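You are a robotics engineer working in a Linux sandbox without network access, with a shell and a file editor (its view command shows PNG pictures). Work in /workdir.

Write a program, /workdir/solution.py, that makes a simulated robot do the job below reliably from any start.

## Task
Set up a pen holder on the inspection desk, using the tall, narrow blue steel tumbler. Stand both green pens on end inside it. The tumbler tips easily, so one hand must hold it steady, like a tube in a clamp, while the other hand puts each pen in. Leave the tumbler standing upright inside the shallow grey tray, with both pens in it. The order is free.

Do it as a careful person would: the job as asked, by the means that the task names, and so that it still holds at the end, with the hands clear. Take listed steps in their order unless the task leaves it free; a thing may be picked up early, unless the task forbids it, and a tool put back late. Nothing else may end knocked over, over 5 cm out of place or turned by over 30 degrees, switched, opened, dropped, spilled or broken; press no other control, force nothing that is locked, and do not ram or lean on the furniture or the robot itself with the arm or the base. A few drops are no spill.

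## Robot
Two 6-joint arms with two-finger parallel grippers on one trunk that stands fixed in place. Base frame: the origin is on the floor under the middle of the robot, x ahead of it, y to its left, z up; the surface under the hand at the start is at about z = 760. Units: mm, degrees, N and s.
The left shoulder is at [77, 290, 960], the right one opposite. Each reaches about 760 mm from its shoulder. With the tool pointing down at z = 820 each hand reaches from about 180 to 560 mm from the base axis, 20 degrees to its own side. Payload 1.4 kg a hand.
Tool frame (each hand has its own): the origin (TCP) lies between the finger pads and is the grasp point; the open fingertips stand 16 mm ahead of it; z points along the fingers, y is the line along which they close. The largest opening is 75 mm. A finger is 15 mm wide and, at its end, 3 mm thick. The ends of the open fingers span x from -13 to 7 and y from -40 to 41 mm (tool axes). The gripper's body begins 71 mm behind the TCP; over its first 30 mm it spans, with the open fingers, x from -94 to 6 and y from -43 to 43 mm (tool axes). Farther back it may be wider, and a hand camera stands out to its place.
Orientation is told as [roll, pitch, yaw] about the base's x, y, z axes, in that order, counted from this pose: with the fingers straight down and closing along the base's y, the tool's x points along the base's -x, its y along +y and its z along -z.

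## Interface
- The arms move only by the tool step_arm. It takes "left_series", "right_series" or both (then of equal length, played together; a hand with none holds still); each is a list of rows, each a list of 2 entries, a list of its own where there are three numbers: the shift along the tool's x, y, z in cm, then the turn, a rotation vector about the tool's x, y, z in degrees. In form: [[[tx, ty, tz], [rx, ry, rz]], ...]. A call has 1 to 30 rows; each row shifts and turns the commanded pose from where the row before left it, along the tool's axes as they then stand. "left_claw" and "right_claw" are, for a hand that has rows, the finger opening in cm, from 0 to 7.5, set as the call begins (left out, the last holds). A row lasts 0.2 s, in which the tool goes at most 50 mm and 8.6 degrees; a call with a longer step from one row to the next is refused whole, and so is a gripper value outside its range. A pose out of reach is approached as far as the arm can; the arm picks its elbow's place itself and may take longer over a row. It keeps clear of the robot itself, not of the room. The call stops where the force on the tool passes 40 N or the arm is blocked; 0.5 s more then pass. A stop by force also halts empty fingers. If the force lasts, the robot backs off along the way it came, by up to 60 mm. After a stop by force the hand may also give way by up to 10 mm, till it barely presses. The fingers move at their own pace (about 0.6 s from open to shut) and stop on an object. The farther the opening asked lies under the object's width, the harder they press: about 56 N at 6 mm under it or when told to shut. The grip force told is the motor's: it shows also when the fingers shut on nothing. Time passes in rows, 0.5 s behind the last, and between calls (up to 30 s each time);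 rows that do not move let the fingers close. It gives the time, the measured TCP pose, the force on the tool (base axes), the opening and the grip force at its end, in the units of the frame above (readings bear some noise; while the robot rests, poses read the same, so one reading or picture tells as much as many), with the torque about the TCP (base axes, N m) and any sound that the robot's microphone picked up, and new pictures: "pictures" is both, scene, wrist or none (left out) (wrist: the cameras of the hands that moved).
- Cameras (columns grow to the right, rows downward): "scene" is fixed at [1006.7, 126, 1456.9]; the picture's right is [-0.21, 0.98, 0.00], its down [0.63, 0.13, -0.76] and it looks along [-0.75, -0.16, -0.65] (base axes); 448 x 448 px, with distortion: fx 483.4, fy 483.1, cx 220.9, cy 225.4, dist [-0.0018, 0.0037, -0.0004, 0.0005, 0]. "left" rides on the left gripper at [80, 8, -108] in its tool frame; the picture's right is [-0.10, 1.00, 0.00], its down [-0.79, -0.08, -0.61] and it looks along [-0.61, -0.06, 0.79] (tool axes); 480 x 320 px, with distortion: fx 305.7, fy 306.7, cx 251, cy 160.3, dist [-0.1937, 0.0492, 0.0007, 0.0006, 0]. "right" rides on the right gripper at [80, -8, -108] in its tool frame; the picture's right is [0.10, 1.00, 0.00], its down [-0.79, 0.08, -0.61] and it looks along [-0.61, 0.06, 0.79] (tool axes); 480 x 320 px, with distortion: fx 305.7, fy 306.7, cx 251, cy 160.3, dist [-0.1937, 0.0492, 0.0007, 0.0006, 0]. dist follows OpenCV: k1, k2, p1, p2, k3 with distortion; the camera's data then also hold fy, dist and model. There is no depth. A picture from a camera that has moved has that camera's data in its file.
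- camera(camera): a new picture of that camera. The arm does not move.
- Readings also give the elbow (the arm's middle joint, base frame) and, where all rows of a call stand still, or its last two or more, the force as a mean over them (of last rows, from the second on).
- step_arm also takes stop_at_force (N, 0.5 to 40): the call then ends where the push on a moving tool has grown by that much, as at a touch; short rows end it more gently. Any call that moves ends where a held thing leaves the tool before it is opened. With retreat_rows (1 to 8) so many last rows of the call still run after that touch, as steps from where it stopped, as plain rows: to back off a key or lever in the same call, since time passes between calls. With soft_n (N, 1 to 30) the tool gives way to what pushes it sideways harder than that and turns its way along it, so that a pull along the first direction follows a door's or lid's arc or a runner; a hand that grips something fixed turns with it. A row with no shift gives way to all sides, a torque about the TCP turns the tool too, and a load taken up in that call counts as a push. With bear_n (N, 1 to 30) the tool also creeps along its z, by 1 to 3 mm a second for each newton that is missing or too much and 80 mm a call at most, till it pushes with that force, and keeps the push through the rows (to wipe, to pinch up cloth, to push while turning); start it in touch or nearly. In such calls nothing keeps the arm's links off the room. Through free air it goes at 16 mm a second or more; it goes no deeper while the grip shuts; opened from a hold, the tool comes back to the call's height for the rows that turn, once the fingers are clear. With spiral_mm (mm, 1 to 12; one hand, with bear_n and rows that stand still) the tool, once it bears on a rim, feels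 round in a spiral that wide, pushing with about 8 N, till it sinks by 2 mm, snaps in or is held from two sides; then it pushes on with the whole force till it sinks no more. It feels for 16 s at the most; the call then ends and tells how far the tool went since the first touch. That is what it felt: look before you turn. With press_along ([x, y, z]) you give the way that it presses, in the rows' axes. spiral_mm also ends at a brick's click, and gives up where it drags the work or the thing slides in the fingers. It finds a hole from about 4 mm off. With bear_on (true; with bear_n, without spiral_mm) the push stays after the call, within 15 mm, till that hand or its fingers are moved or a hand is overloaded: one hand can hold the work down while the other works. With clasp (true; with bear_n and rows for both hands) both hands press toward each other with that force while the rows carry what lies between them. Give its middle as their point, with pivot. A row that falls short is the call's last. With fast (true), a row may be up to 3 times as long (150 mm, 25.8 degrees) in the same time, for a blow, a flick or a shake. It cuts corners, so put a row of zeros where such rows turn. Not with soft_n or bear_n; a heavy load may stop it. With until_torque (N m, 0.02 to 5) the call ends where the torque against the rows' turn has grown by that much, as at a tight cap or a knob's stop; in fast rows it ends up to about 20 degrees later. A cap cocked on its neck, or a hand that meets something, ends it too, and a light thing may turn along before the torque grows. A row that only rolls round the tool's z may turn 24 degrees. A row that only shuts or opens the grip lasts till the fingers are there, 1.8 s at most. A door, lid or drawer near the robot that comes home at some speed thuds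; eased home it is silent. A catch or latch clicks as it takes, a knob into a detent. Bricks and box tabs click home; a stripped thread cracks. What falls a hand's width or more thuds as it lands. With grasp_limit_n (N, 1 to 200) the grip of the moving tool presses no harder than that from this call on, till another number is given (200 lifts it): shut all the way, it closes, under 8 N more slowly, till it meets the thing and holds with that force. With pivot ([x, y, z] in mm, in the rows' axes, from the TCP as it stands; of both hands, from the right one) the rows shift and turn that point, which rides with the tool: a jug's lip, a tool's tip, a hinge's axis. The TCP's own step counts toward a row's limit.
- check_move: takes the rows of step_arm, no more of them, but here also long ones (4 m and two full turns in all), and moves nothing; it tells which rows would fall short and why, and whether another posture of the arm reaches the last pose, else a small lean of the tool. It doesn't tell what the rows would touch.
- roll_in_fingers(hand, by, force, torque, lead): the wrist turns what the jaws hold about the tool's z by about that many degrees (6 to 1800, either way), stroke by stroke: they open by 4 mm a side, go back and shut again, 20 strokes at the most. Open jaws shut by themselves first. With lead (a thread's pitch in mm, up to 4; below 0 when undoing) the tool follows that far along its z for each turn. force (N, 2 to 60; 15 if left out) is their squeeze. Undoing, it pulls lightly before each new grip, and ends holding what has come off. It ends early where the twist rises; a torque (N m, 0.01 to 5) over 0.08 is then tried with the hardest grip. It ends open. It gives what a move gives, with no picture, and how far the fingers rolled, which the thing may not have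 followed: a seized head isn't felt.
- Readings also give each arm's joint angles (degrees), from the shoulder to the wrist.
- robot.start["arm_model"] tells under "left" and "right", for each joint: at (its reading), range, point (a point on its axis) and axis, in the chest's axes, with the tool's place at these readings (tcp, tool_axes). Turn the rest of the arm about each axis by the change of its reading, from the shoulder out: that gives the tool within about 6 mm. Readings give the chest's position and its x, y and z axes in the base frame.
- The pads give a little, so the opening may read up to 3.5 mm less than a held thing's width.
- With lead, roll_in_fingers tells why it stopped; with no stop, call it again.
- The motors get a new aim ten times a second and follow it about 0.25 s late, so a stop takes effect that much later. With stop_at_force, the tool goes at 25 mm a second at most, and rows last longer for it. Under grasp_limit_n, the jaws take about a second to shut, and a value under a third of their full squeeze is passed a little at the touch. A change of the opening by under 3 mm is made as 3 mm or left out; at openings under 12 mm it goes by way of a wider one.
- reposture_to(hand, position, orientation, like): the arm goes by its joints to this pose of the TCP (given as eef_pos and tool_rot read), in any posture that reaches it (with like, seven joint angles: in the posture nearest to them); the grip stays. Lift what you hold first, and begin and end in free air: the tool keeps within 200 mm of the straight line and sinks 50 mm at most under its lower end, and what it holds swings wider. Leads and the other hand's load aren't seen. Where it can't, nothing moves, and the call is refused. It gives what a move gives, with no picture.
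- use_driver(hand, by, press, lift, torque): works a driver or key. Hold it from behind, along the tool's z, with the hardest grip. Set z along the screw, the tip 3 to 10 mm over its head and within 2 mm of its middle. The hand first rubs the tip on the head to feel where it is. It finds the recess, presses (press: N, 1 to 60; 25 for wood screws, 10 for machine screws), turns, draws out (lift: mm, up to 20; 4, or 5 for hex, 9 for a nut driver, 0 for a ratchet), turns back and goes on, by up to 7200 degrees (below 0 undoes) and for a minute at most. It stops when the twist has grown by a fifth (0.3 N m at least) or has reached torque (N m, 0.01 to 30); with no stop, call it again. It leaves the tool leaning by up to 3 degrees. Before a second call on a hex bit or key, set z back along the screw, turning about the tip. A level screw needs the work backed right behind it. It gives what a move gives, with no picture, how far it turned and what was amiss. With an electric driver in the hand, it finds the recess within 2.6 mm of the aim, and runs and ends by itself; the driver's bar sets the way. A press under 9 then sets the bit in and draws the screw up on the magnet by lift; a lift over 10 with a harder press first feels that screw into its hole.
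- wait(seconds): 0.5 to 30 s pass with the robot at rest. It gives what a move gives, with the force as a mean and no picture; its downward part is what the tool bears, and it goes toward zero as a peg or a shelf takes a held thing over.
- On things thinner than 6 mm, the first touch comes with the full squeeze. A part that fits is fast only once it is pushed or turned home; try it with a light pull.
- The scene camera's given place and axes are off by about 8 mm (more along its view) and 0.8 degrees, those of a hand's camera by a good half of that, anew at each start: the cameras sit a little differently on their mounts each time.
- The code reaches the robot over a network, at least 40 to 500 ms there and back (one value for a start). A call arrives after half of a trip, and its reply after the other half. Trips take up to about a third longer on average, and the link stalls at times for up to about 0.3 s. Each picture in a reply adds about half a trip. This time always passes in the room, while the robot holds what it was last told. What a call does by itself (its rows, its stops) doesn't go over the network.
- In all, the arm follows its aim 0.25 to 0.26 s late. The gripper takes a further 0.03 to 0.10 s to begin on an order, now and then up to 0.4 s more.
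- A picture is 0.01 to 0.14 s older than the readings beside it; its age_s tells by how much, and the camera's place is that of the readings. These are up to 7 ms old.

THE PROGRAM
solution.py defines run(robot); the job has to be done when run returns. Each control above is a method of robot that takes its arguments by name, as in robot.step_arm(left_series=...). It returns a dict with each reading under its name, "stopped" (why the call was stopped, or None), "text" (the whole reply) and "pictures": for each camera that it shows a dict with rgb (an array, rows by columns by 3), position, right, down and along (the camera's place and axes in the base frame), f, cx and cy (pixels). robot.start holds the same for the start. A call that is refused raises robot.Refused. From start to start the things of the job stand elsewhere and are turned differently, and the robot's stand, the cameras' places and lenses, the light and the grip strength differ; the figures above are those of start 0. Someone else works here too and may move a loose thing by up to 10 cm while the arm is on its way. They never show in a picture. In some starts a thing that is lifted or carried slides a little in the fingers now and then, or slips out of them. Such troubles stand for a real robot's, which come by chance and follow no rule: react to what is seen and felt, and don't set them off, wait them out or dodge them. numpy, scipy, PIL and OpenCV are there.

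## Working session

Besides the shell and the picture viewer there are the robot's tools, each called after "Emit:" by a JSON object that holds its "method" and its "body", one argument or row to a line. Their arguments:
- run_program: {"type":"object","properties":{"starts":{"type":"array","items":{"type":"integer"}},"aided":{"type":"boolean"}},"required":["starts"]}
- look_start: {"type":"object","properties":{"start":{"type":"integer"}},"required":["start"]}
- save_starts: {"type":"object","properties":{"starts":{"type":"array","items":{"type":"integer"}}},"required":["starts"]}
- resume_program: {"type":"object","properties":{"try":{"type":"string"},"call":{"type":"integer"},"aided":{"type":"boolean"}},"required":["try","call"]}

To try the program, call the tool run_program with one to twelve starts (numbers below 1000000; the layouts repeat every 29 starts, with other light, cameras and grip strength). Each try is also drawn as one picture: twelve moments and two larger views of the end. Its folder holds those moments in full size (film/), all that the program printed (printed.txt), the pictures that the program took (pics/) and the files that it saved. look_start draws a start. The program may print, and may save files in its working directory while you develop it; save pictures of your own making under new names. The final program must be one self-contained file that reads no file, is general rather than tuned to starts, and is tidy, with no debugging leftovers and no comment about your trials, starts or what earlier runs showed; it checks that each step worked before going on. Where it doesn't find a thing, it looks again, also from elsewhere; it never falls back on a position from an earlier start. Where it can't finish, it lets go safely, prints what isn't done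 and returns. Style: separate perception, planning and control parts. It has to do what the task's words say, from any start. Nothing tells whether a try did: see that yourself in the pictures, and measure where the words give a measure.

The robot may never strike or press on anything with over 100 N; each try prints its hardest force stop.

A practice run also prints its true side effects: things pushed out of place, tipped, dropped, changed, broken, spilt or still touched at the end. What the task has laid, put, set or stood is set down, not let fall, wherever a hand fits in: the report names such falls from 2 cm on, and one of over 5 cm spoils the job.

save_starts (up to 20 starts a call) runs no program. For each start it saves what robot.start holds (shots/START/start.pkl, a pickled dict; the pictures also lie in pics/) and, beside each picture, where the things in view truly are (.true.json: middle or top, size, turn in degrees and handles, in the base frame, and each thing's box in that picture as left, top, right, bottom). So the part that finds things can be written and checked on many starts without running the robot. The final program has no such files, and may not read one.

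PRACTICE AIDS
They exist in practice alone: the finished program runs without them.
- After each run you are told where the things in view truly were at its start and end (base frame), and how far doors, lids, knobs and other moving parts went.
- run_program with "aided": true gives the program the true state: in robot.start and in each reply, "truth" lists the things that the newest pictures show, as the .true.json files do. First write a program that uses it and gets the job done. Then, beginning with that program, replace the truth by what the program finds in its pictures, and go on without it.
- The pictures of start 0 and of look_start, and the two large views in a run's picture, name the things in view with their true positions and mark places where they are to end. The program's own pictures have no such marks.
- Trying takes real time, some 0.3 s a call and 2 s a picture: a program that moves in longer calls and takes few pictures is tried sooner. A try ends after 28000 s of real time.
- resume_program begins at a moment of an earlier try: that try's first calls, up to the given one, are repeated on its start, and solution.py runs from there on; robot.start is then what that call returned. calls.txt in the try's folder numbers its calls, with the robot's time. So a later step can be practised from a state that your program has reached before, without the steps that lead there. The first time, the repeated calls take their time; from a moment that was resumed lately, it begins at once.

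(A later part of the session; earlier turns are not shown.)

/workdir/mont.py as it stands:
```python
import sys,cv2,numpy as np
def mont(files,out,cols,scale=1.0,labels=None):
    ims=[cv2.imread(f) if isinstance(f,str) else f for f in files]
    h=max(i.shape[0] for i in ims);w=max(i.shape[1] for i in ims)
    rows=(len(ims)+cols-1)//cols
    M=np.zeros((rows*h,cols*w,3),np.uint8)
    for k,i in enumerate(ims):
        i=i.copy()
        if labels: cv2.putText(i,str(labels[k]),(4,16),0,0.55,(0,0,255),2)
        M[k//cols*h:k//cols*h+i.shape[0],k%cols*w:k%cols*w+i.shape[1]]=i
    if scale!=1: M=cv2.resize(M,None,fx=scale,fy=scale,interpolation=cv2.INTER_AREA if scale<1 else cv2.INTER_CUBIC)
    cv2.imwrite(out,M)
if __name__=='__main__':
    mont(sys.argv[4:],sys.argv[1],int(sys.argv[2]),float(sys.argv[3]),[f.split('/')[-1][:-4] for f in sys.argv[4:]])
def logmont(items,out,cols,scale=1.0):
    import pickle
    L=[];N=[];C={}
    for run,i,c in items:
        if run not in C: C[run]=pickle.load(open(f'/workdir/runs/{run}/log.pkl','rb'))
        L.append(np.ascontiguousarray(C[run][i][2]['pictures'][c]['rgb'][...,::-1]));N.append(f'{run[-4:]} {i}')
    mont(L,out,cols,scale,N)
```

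Emit:
{"method": "run_program", "body": {
  "starts": [10],
  "aided": true
}}

```text
start 10: the program crashed; ended at 42 s after 30 calls; force stops 0; side effects: flask is still touched; picture: runs/006_start10/film.png
truly, at the start (base frame, mm): steel tumbler middle [429.0, 4.0, 850.0], turned -140.0 degrees; pen middle [458.0, -338.0, 765.0], turned 67.0 degrees; flask top [429.0, 4.0, 768.0], turned -140.0 degrees; pen middle [312.0, -186.0, 765.0], turned 123.0 degrees; sample tray top [365.0, 286.0, 768.0], turned -147.0 degrees; sample tray middle [365.0, 286.0, 780.0], turned -147.0 degrees; head route card middle [560.0, -150.0, 760.0], turned -87.0 degrees; cord route card middle [560.0, 180.0, 760.0], turned -90.0 degrees; ink pad middle [600.0, 0.0, 768.0], turned -90.0 degrees; QC PASS stamp middle [560.0, 330.0, 799.0], turned -90.0 degrees; qc desk right drawer middle [494.0, -248.0, 604.0], slid to 0.0 (shut 0.0, open 427.0); carbon brush middle [680.0, -260.0, 767.0], turned -93.0 degrees; rocker switch middle [690.0, -180.0, 774.0], turned -102.0 degrees; ball bearing middle [700.0, -130.0, 764.0], turned -111.0 degrees; grey rag middle [632.0, -475.0, 773.0], its own corners [[604.0, -383.0, 761.0], [666.0, -465.0, 762.0], [652.0, -588.0, 764.0], [543.0, -483.0, 762.0]], 38% lying open; carbon brush middle [720.0, -270.0, 767.0], turned -84.0 degrees
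truly, at the end (base frame, mm): steel tumbler middle [429.0, 4.0, 850.0], turned -140.0 degrees; pen middle [458.0, -338.0, 765.0], turned 67.0 degrees; pen middle [382.0, -186.0, 766.0], turned 125.0 degrees; sample tray top [365.0, 286.0, 768.0], turned -147.0 degrees; head route card middle [560.0, -150.0, 760.0], turned -87.0 degrees; ink pad middle [600.0, 0.0, 768.0], turned -90.0 degrees; cord route card middle [560.0, 180.0, 760.0], turned -90.0 degrees; carbon brush middle [680.0, -260.0, 767.0], turned -93.0 degrees; rocker switch middle [690.0, -180.0, 774.0], turned -102.0 degrees; ball bearing middle [700.0, -130.0, 764.0], turned -111.0 degrees; carbon brush middle [720.0, -270.0, 767.0], turned -84.0 degrees; sample tray middle [365.0, 286.0, 780.0], turned -147.0 degrees; ball bearing middle [710.0, -90.0, 764.0], turned -120.0 degrees; grey rag middle [632.0, -475.0, 773.0], its own corners [[604.0, -383.0, 761.0], [666.0, -465.0, 762.0], [652.0, -588.0, 764.0], [543.0, -483.0, 762.0]], 38% lying open; QC PASS stamp middle [560.0, 330.0, 799.0], turned -90.0 degrees; sample motor head middle [810.0, 210.0, 897.0], turned -55.0 degrees
truly, parts that move: qc desk right drawer slides from 0 (shut) to 427 (open) mm: 0 at the start, 0 to 0 on the way, 0 at the end
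1.8 -0.8 -2.9  0.4  0.7 -0.8]
    #18 r n3  t 28.8 [342.1, -235.7, 824.3] F [0.9, 0.6, 1.4] w 36.0 0.0 
      settle [ 1.1  0.7  0.6  0.2 -0.   0.1]
    #19 camera {'camera': 'right'}
      adopt pen 1 [ 387.5 -189.7  754.8]
      fuse pen 1 share 0.83/30 surprise 18 
  err right [-5.4 -7.1  7.4  1.8 -3.   0.5]
      settle [ 72.6  16.9 -40.7  -0.1   0.2   3.7]
    #20 r n8  t 31.5 [411.7, -218.4, 781.5] F [-7.2, 0.6, 2.2] w 36.0 0.1 
      settle [-0.7  2.6 -0.9 -0.4 -0.1  0.5]
    #21 r n3  t 32.8 [410.9, -214.8, 780.9] F [-3.1, 0.6, 0.9] w 36.0 0.1 
      settle [ 0.  -1.  -0.4 -0.3 -0.3  0.2]
    #22 camera {'camera': 'right'}
      fuse pen 1 share 0.94/34 surprise 22 
  err right [ 1.  -4.5 -4.7  0.8 -1.2  1.6]
      settle [ 4.2 -9.7  6.9  1.1 -1.9 -0.8]
    #23 r n3  t 34.4 [412.1, -222.2, 779.6] F [3.3, -0.5, -1.8] w 36.0 0.1 
      settle [ 3.1 -2.3  8.3  0.4 -1.1 -0.3]
    #24 r n3  t 35.7 [415.3, -225.2, 787.6] F [6.4, 0.8, -2.0] w 36.0 0.1 
      settle [-0.2  0.8  0.2  0.4  0.2 -0.2]
    #25 r n6 {'bear_n': 2, 'press_along': [-0.5379007272947629, 0.0009028688885805181, 0.8430077060166976]} t 37.5 [418.8, -225.5, 779.3] F [-0.15, 0.45, 1.37] w 36.0 0.0 
  touch [-3.7  1.1  0.6  0.5  1.5 -0.1]
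    #26 camera {'camera': 'right'}
    #27 r n4 {'right_claw': 0.0} t 39.5 [418.3, -225.5, 778.6] F [-3.37, 0.83, 2.13] w 9.0 54.1 
    #28 camera {'camera': 'right'}
[[ 0.8  0.   0.5 28.6]
 [ 0.  -1.   0.  -1.9]
 [ 0.5 -0.  -0.8 28.3]
 [ 0.   0.   0.   1. ]]
    #29 r n6  t 41.4 [414.3, -225.9, 828.2] F [-0.8, 0.0, -3.1] w 0.0 42.1 {'stopped': 'stopped in row 6 (right hand): the held thing left the tool; the commanded pose is now the measured one', 'stopped in row 6 (right hand)': 'the held thing left the tool; the commanded pose is now the measured one'}
    #30 camera {'camera': 'right'}
front [25.3 -2.  -1.3]
None
cpu 4.531714902
Traceback (most recent call last):
  File "solution.py", line 1118, in run
    try: _run(rec)
         ~~~~^^^^^
  File "solution.py", line 1092, in run
    pl=best_plan(room(),'right',poses,[A],10,load=load,touching=('tumbler',));print(pl);a=pl.choice[0]
                                                                                          ^^^^^^^^^
AttributeError: 'NoneType' object has no attribute 'choice'
```

```bash
cd /workdir; cat runs/006_start10/printed.txt | head -100; cat > dev/lm.py <<'E'
import sys,pickle,numpy as np;sys.path.append('/workdir');from mont import mont
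run=sys.argv[1];L=pickle.load(open(f'/workdir/runs/{run}/log.pkl','rb'))
sel=[int(a) for a in sys.argv[4:]];I=[];N=[]
for i,(n,kw,r) in enumerate(L):
    if (i in sel) or (not sel and i):
        for c,p in r.get('pictures',{}).items(): I.append(np.ascontiguousarray(p['rgb'][...,::-1]));N.append(f'{i} {c}')
mont(I,'/workdir/pics/m1.png',int(sys.argv[2]),float(sys.argv[3]),N)
E
python3 dev/lm.py 006_start10 4 0.9
```

```text
  mount left [-0.5  1.4  2.  -0.1 -0.2  0.1] 0.9888888888888889
  mount right [-0.2  3.   3.2  0.1  0.  -0.1] 0.9888888888888889
      adopt tumbler [424.9  -8.4 760. ]
      fuse tumbler share 1.00/114 surprise 1 
      adopt tray [358.2 276.3 760. ]
      fuse tray share 0.98/63 surprise 1 
      adopt pen 1 [ 312.6 -213.5  765. ]
      fuse pen 1 share 1.00/36 surprise 1 
      adopt pen 2 [ 438.  -366.8  765. ]
      fuse pen 2 share 1.00/36 surprise 1 
      fuse tray share 1.00/57 surprise 6 
      fuse tumbler share 0.98/91 surprise 8 
      fuse pen 1 share 1.00/36 surprise 9 
      fuse pen 2 share 1.00/27 surprise 1 
Plan(score=np.float64(-7.719478180725913), joints=array([[ 14.1,  28.6, 130.7, -46.1,  20.7, -21.9],
       [ 23. ,  33.1, 125.1, -51.5,  29. , -14.7]]), choice=[np.float64(-85.0)])
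Plan(score=np.float64(-11.097482163840816), joints=array([[ 32.5,   4.9, 101.3,  47.6,  79.6, -20.1]]), choice=[np.float64(-55.0)])
    #1 l n13 {'left_claw': 7.5} t 5.3 [352.1, 88.0, 981.1] F [1.2, 0.1, -0.7] w 75.0 0.1 
    #2 camera {'camera': 'left'}
      fuse tumbler share 1.00/120 surprise 8 
      fuse pen 1 share 0.97/35 surprise 4 
  err left [ 3.5  3.9 -7.7  2.8  2.9 -0.8]
    #3 l n14 {'left_claw': 7.5} t 10.1 [413.3, 53.0, 910.3] F [-3.7, 1.7, 1.9] w 75.0 0.1 
      settle [-1.8  0.6 -5.2  0.2  1.1  0.3]
    #4 l n3  t 11.4 [412.2, 53.1, 905.0] F [-1.8, 0.7, 1.6] w 75.0 0.1 
      settle [-0.5  0.4  0.2  0.2 -0.1  0.2]
    #5 camera {'camera': 'left'}
      fuse tumbler share 0.94/63 surprise 12 
  err left [  3.9   3.8 -14.6   0.9   3.2   0.4]
  tumbler in tool [ 5.9 -2.1 -2.8  0.5 -0.8  0.3]
      settle [  7.9 -24.   -2.8   0.5  -0.8   0.3]
    #6 l n4  t 13.2 [416.7, 28.7, 902.6] F [-0.1, 3.1, 3.9] w 75.0 0.0 
      settle [ 3.2  0.4  0.7  0.2 -0.9  0.5]
    #7 l n3  t 14.5 [420.4, 29.3, 902.7] F [-2.1, 1.2, 2.7] w 75.0 0.0 
      settle [-0.5 -0.2  0.8 -0.1  0.2 -0.3]
    #8 camera {'camera': 'left'}
      fuse tumbler share 0.87/62 surprise 7 
  err left [  4.1   2.9 -15.2   1.1   3.6   0.5]
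  tumbler in tool [-1.2  0.9  0.  -0.2 -0.2 -0.3]
      settle [  2.2 -38.9   0.   -0.2  -0.2  -0.3]
    #9 l n5  t 16.5 [419.7, -9.4, 905.3] F [-2.7, 2.3, 2.1] w 75.0 0.1 
      settle [ 2.5 -0.  -1.2 -0.1 -0.2 -0. ]
    #10 l n3  t 17.8 [422.6, -10.1, 902.4] F [-3.7, 1.6, 1.5] w 75.0 0.0 
      settle [-0.3  0.6  1.8 -0.1 -0.3 -0. ]
    #11 l n3  t 19.1 [424.4, -10.2, 904.4] F [1.4, -1.3, 0.1] w 75.0 0.0 
      settle [-2.2  0.7 -0.1  0.2  0.5 -0.2]
    #12 l n3  t 20.4 [423.0, -10.3, 903.9] F [1.3, -0.2, -0.7] w 75.0 0.0 
      settle end [-0.8  0.8  0.4  0.2  0.2 -0.2]
    #13 camera {'camera': 'left'}
      fuse tumbler share 0.82/36 surprise 20 
  err left [  5.5   0.6 -13.9   1.3   3.4   0.5]
  tumbler in tool [-1.9  2.8 -2.4  0.4  0.3 -0.3]
    #14 l n6 {'grasp_limit_n': 30, 'left_claw': 0.0} t 23.2 [422.2, -9.9, 903.5] F [1.13, -0.64, 0.1] w 65.8 26.2 
    #15 camera {'camera': 'left'}
    #16 camera {'camera': 'scene'}
      fuse tumbler share 0.85/85 surprise 3 
      fuse tray share 0.95/41 surprise 2 
      fuse pen 1 share 1.00/36 surprise 1 
      fuse pen 2 share 1.00/36 surprise 1 
pen 1 [ 319.3 -211.   765.4] Plan(score=np.float64(-7.319822891296368), joints=array([[ -8.1,  37.5, 104.3,  61.1,  65.5,  44.5],
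       [ -8.1,  45.6, 105.6,  51.7,  65.5,  44.5]]), choice=[np.float64(-36.5), np.int64(1), np.float64(123.0), np.int64(0)])
    #17 r n14 {'right_claw': 3.6} t 27.5 [345.0, -234.0, 827.8] F [-0.2, 0.7, 1.5] w 36.0 0.1 
      settle [-1.8 -0.8 -2.9  0.4  0.7 -0.8]
    #18 r n3  t 28.8 [342.1, -235.7, 824.3] F [0.9, 0.6, 1.4] w 36.0 0.0 
      settle [ 1.1  0.7  0.6  0.2 -0.   0.1]
    #19 camera {'camera': 'right'}
      adopt pen 1 [ 387.5 -189.7  754.8]
      fuse pen 1 share 0.83/30 surprise 18 
  err right [-5.4 -7.1  7.4  1.8 -3.   0.5]
      settle [ 72.6  16.9 -40.7  -0.1   0.2   3.7]
    #20 r n8  t 31.5 [411.7, -218.4, 781.5] F [-7.2, 0.6, 2.2] w 36.0 0.1 
      settle [-0.7  2.6 -0.9 -0.4 -0.1  0.5]
    #21 r n3  t 32.8 [410.9, -214.8, 780.9] F [-3.1, 0.6, 0.9] w 36.0 0.1 
      settle [ 0.  -1.  -0.4 -0.3 -0.3  0.2]
    #22 camera {'camera': 'right'}
      fuse pen 1 share 0.94/34 surprise 22 
  err right [ 1.  -4.5 -4.7  0.8 -1.2  1.6]
      settle [ 4.2 -9.7  6.9  1.1 -1.9 -0.8]
    #23 r n3  t 34.4 [412.1, -222.2, 779.6] F [3.3, -0.5, -1.8] w 36.0 0.1 
      settle [ 3.1 -2.3  8.3  0.4 -1.1 -0.3]
    #24 r n3  t 35.7 [415.3, -225.2, 787.6] F [6.4, 0.8, -2.0] w 36.0 0.1 
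      settle [-0.2  0.8  0.2  0.4  0.2 -0.2]
    #25 r n6 {'bear_n': 2, 'press_along': [-0.5379007272947629, 0.0009028688885805181, 0.8430077060166976]} t 37.5 [418.8, -225.5, 779.3] F [-0.15, 0.45, 1.37] w 36.0 0.0 
  touch [-3.7  1.1  0.6  0.5  1.5 -0.1]
    #26 camera {'camera': 'right'}
    #27 r n4 {'right_claw': 0.0} t 39.5 [418.3, -225.5, 778.6] F [-3.37, 0.83, 2.13] w 9.0 54.1 
    #28 camera {'camera': 'right'}
[[ 0.8  0.   0.5 28.6]
 [ 0.  -1.   0.  -1.9]
 [ 0.5 -0.  -0.8 28.3]
 [ 0.   0.   0.   1. ]]
    #29 r n6  t 41.4 [414.3, -225.9, 828.2] F [-0.8, 0.0, -3.1] w 0.0 42.1 {'stopped': 'stopped in row 6 (right hand): the held thing left the tool; the commanded pose is now the measured one', 'stopped in row 6 (right hand)': 'the held thing left the tool; the commanded pose is now the measured one'}
    #30 camera {'camera': 'right'}
front [25.3 -2.  -1.3]
None
cpu 4.531714902
Traceback (most recent call last):
```

View /workdir/pics/m1.png

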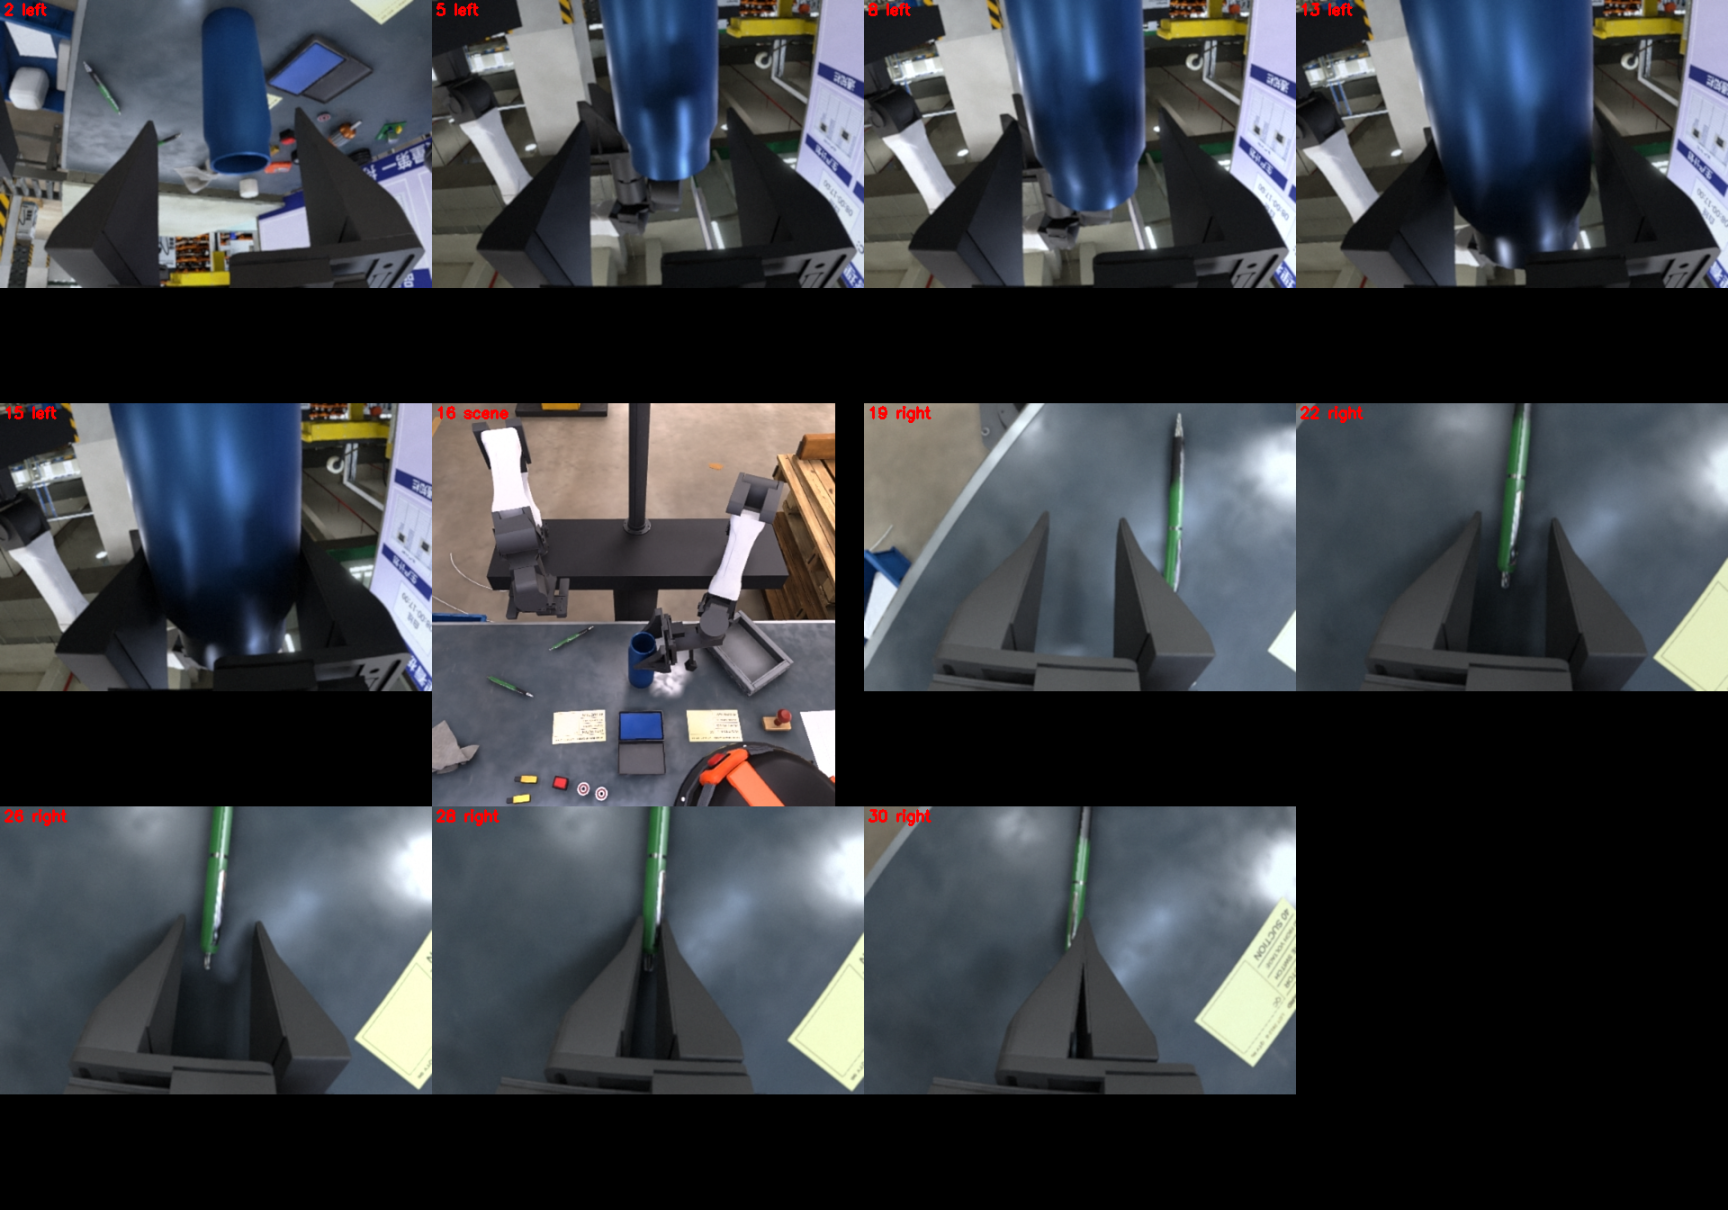

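```bash
cd /workdir; python3 - <<'E'
import pickle,cv2,numpy as np
from mont import mont
L=pickle.load(open('runs/006_start10/log.pkl','rb'))
I=[]
for i,(x0,x1) in ((19,(290,410)),(22,(180,300)),(26,(180,300)),(28,(180,300)),(30,(180,300))):
    im=L[i][2]['pictures']['right']['rgb'][:230,x0:x1,::-1];I.append(cv2.resize((255*(im/255.)**.7).astype(np.uint8),None,fx=3.2,fy=3.2,interpolation=cv2.INTER_CUBIC))
    print(i,[ (t['centre'],t['yaw'],t['tilt']) for t in L[i][2].get('truth',[]) if t['name']=='pen'])
mont(I,'pics/m1.png',5)
for i in (13,15,16): print(i,[ (t['centre'],t['yaw'],t['tilt']) for t in L[i][2].get('truth',[]) if t['name']=='steel tumbler'])
print(L[29][2]['text'])
E
```

```text
19 [([458.0, -338.0, 765.0], 67.0, 0), ([385.0, -181.0, 766.0], 125.0, 36)]
22 [([458.0, -338.0, 765.0], 67.0, 0), ([385.0, -181.0, 766.0], 125.0, 36)]
26 [([458.0, -338.0, 765.0], 67.0, 0), ([385.0, -181.0, 766.0], 125.0, 36)]
28 [([458.0, -338.0, 765.0], 67.0, 0), ([386.0, -179.0, 766.0], 127.0, 33)]
30 [([458.0, -338.0, 765.0], 67.0, 0), ([382.0, -186.0, 766.0], 125.0, 72)]
13 [([429.0, 4.0, 850.0], -140.0, 0)]
15 [([429.0, 4.0, 850.0], -140.0, 0)]
16 [([429.0, 4.0, 850.0], -140.0, 0)]
t: 41.4
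left_eef_pos: [422.0, -9.8, 903.5]
left_tool_rot: [28.8, -83.1, -114.2]
left_wrist_force: [0.8, -0.8, 0.4]
left_torque: [-0.03, 0.0, -0.02]
left_grip_width: 65.8
left_finger_force: 26.3
left_joint angles: [23.4, 31.3, 0.0, 126.6, -55.3, 28.8, -14.5]
left_elbow: [204.1, 236.8, 1185.1]
right_eef_pos: [414.3, -225.9, 828.2]
right_tool_rot: [-1.7, 33.4, -56.5]
right_wrist_force: [-0.8, 0.0, -3.1]
right_torque: [-0.07, -0.04, -0.03]
right_grip_width: 0.0
right_finger_force: 42.1
right_joint angles: [-4.0, 53.2, 0.0, 75.7, 74.3, 65.3, 46.8]
right_elbow: [291.0, -316.1, 1118.1]
right joints allow a turn about the tool's z of: [70.0, -170.0]
chest position: [0.1, 0.1, 960.0]
chest axes: [[1.0, 0.0, 0.0], [0.0, 1.0, 0.0], [0.0, 0.0, 1.0]]
stopped in row 6 (right hand): the held thing left the tool; the commanded pose is now the measured one
```

View /workdir/pics/m1.png

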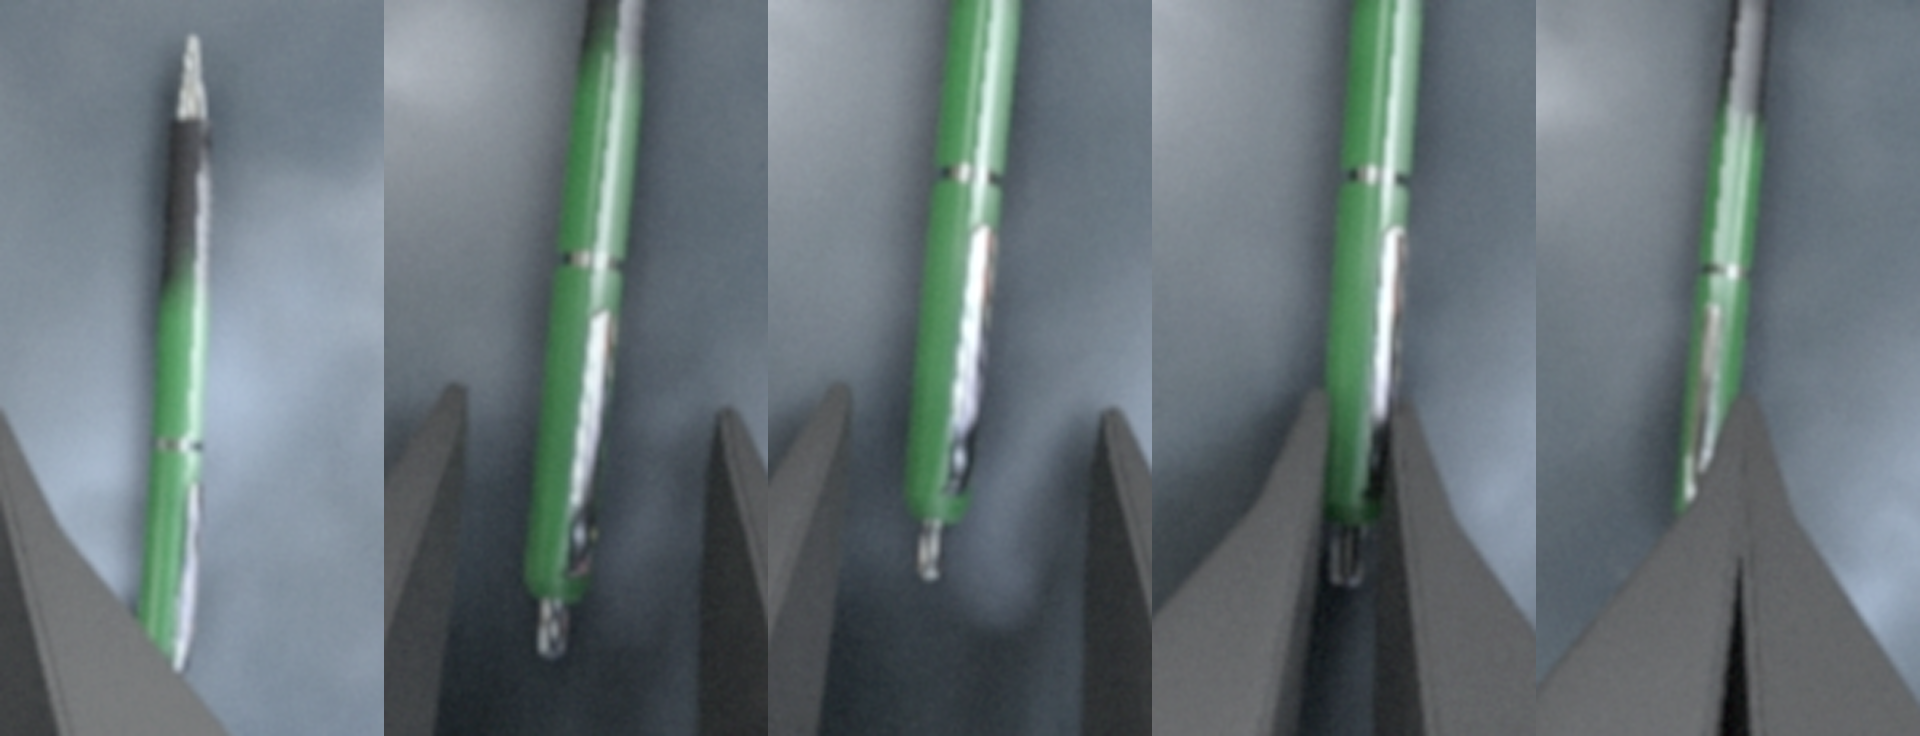

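```bash
cd /workdir && ls && ls src dev && cat src/a_geometry.py && cat build.py && cat dev/harness.py
```

```text
build.py
dev
mont.py
pics
runs
shots
solution.py
src
start0
summ.py
summ2.py
dev:
exp1.py
exp2.py
exp3.py
exp4.py
exp_base.py
harness.py
kin0.py
kin1.py
lib.py
lm.py
p1.py
p2.py
p3.py
p4.py
t1.py
t2.py
t3.py
t4.py
t5.py
t6.py
t7.py
truecam.py
vis0.py
vis1.py
vis2.py
vis3.py

src:
a_geometry.py
b_perception.py
c_planning.py
d_control.py
"""Stand both green pens in the blue tumbler and leave the tumbler upright in the grey tray.

Units are mm, degrees and N. A pose is a 4 x 4 matrix, in the base frame unless said otherwise.
"""
from collections import namedtuple

import cv2
import numpy as np
from numpy.linalg import inv, norm
from scipy.spatial.transform import Rotation

HANDS = ("left", "right")
DESK = 760.0
X, Y, Z = range(3)


# ======================================================================================
# Geometry
# ======================================================================================

def shift(x=0.0, y=0.0, z=0.0):
    offset = np.stack(np.broadcast_arrays(x, y, z), -1)
    pose = np.tile(np.eye(4), offset.shape[:-1] + (1, 1))
    pose[..., :3, 3] = offset
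    return pose


def turn(axis, degrees):
    angle = np.radians(degrees)
    pose = np.tile(np.eye(4), np.shape(angle) + (1, 1))
    i, j = (axis + 1) % 3, (axis + 2) % 3
    pose[..., i, i] = pose[..., j, j] = np.cos(angle)
    pose[..., j, i] = np.sin(angle)
    pose[..., i, j] = -np.sin(angle)
    return pose


def position(pose):
    return pose[..., :3, 3]


def heading(pose, axis=X):
    return np.degrees(np.arctan2(pose[..., Y, axis], pose[..., X, axis]))


def lean(pose):
    """Angle between the pose's z axis and the vertical."""
    return np.degrees(np.arccos(np.clip(pose[..., Z, Z], -1, 1)))


def nudge(pose, change):
    """Shift a pose by change[:3] and turn it about its own origin by the rotation vector change[3:]."""
    change = np.asarray(change, float)
    moved = pose.copy()
    moved[:3, :3] = cv2.Rodrigues(np.radians(change[3:]))[0] @ pose[:3, :3]
    moved[:3, 3] += change[:3]
    return moved


def difference(pose, origin):
    """The change that nudges origin to pose."""
    rotation = pose[..., :3, :3] @ np.swapaxes(origin[..., :3, :3], -1, -2)
    return np.concatenate([position(pose) - position(origin),
                           np.degrees(Rotation.from_matrix(rotation).as_rotvec())], -1)


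def transform(pose, points):
    return np.asarray(points, float) @ np.swapaxes(pose[..., :3, :3], -1, -2) + pose[..., None, :3, 3]


def unit(vectors):
    return vectors / (norm(vectors, axis=-1, keepdims=True) + 1e-12)


def grid(*ranges):
    """All combinations of the given values, one flat array for each range."""
    return [axis.ravel() for axis in np.meshgrid(*ranges, indexing="ij")]


FINGERS_AHEAD = turn(Y, 90)


def facing(azimuth, dip):
    """Tool orientation with the fingers towards azimuth, dip below the horizon, and the camera underneath."""
    return turn(Z, azimuth) @ turn(Y, dip) @ FINGERS_AHEAD


class Arm:
    """Kinematics of one arm; all methods take single values or stacks of them."""

    LIMITS = np.array([[-148, 173], [-88, 118], [2, 175], [-88, 88], [2, 178], [-118, 118]], float)
    OFFSET, UPPER, FORE, FORE_RISE, WRIST = 20.0, 264.0, 245.0, 60.0, 74.0
    TCP = shift(44, 0, 166.3)

    def __init__(self, hand, chest):
        self.side = 1 if hand == "right" else -1
        self.base = np.asarray(chest, float) + [60, -300 * self.side, 0]

    def links(self, joints):
        """Poses of the shoulder, the elbow, the forearm's end, the wrist and the tool."""
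        q = np.moveaxis(np.asarray(joints, float), -1, 0)
        shoulder = shift(*self.base) @ turn(Z, self.side * q[0]) @ shift(self.OFFSET) @ turn(Y, q[1])
        elbow = shoulder @ shift(z=self.UPPER) @ turn(Y, q[2] - 90)
        forearm = elbow @ shift(self.FORE, 0, self.FORE_RISE) @ turn(Y, q[3])
        wrist = forearm @ shift(self.WRIST)
        tool = wrist @ turn(Z, self.side * (90 - q[4])) @ turn(X, self.side * q[5]) @ FINGERS_AHEAD @ self.TCP
        return shoulder, elbow, forearm, wrist, tool

    def tool(self, joints):
        return self.links(joints)[-1]

    def joints(self, tool):
        """Joint angles that reach the tool pose; NaN where it is too far away."""
        wrist = tool @ inv(FINGERS_AHEAD @ self.TCP)
        x, y, z = np.moveaxis(position(wrist) - self.base, -1, 0)
        swing = np.degrees(np.arctan2(y, x))
        local = turn(Z, -swing) @ wrist
        pitch = np.arctan2(-local[..., Z, X], local[..., X, X])
        yaw = np.degrees(np.arcsin(np.clip(local[..., Y, X], -1, 1)))
        roll = np.degrees(np.arctan2(-local[..., Y, Z], local[..., Y, Y]))
        out = np.hypot(x, y) - self.OFFSET - self.WRIST * np.cos(pitch)
        up = z + self.WRIST * np.sin(pitch)
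        a, b = self.UPPER, np.hypot(self.FORE, self.FORE_RISE)
        cosine = (out ** 2 + up ** 2 - a * a - b * b) / (2 * a * b)
        bend = np.arccos(np.where(abs(cosine) < 1, cosine, np.nan))
        lift = np.degrees(np.arctan2(out, up) - np.arctan2(b * np.sin(bend), a + b * np.cos(bend)))
        elbow = np.degrees(bend + np.arctan2(self.FORE_RISE, self.FORE))
        return np.stack([self.side * swing, lift, elbow, np.degrees(pitch) - lift - elbow + 90,
                         90 - self.side * yaw, self.side * roll], -1)

    def slack(self, joints):
        """Degrees left to the nearest joint limit or to the stretched elbow; negative where out of reach."""
        room = np.minimum(joints - self.LIMITS[:, 0], self.LIMITS[:, 1] - joints).min(-1)
        return np.nan_to_num(np.minimum(room, (joints[..., 2] - 26) / 2), nan=-99)

    def jacobian(self, joints):
        return difference(self.tool(joints + 0.01 * np.eye(6)), self.tool(joints)).T / 0.01

    def spheres(self, joints, opening):
        """Centres and radii of spheres that cover the arm and its hand."""
        _, elbow, forearm, wrist, tool = self.links(joints)
        hand = hand_spheres(opening)
        parts = [(tool, hand),
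                 (wrist, np.array([[0, 0, 0, 42], [0, 0, 55, 42]])),
                 (forearm, np.array([[0, 0, 0, 52]])),
                 (elbow, np.array([[0, 0, 0, 55], [55, 0, 55, 50], [120, 0, 60, 40], [185, 0, 60, 40],
                                   [-20, 0, -70, 40]]))]
        return (np.concatenate([transform(pose, balls[:, :3]) for pose, balls in parts], -2),
                np.concatenate([balls[:, 3] for _, balls in parts]))


# Sections through a wedge-shaped finger: tool z, thickness, tool x of the sloping edge.
FINGER = np.array([[16, 2.8, -3], [5, 4.7, -15.8], [-5, 6.3, -24.5], [-15, 9, -32.5], [-30, 15.5, -44.9],
                   [-42, 20.4, -60], [-53, 24, -79], [-62, 25, -94]])
FINGER_EDGE = 6.5
HAND_CAMERA = np.array([80, 0, -108.0])
FINGERTIP_SPHERES = 16


def hand_spheres(opening):
    """Rows of x, y, z and radius in the tool frame; the first FINGERTIP_SPHERES mark the fingers' ends."""
    fingers = [[x, side * (opening / 2 + thickness), z, 0]
               for z, thickness, slope in FINGER for x in (FINGER_EDGE, slope) for side in (-1, 1)]
    body = [[x, y, -84, 15] for x in (-79, -44, -9) for y in (-48, -16, 16, 48)]
    rest = [[*HAND_CAMERA, 22], [45, 0, -115, 14], [10, 0, -122, 14], [-44, 0, -125, 40]]
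    return np.array(fingers + body + rest, float)


import sys,glob
mode=sys.argv[1]
parts=sorted(glob.glob('/workdir/src/[a-e]_*.py'))
s=''.join(open(f).read() for f in parts)
if mode=='final':
    s=''.join(l for l in s.splitlines(True) if not l.rstrip().endswith('#dbg')).rstrip()+'\n'
else:
    for f in sys.argv[2:]: s+=open('/workdir/dev/'+f).read()
    s+=open('/workdir/dev/harness.py').read()
compile(s,'solution.py','exec');open('/workdir/solution.py','w').write(s);print(len(s.splitlines()),'lines')
import pickle, time as _time
np.set_printoptions(precision=1,suppress=True,linewidth=220)
class Recorder:
    def __init__(s,robot): s.r=robot;s.start=robot.start;s.Refused=robot.Refused;s.log=[('start',{},robot.start)]
    def __getattr__(s,name):
        def call(**kw):
            r=getattr(s.r,name)(**kw);s.log.append((name,kw,r))
            if name=='step_arm':
                h='left' if 'left_series' in kw else 'right'
                ex={k:v for k,v in r.items() if not k.startswith(('left_','right_','chest','text','pictures','truth')) and 'joints allow' not in k and k!='t' and v is not None}
                print(f"    #{len(s.log)-1} {h[0]} n{len(kw[h+'_series'])}",{k:v for k,v in kw.items() if 'series' not in k} or '','t',r['t'],r[h+'_eef_pos'],'F',r.get(h+'_mean force',r[h+'_wrist_force']),'w',r[h+'_grip_width'],r[h+'_finger_force'],ex or '')
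            else: print(f"    #{len(s.log)-1} {name}",kw)
            return r
        return call
_run=run
def run(robot):
    rec=Recorder(robot)
    try: _run(rec)
    finally: pickle.dump(rec.log,open('log.pkl','wb'));print('cpu',_time.process_time())
```

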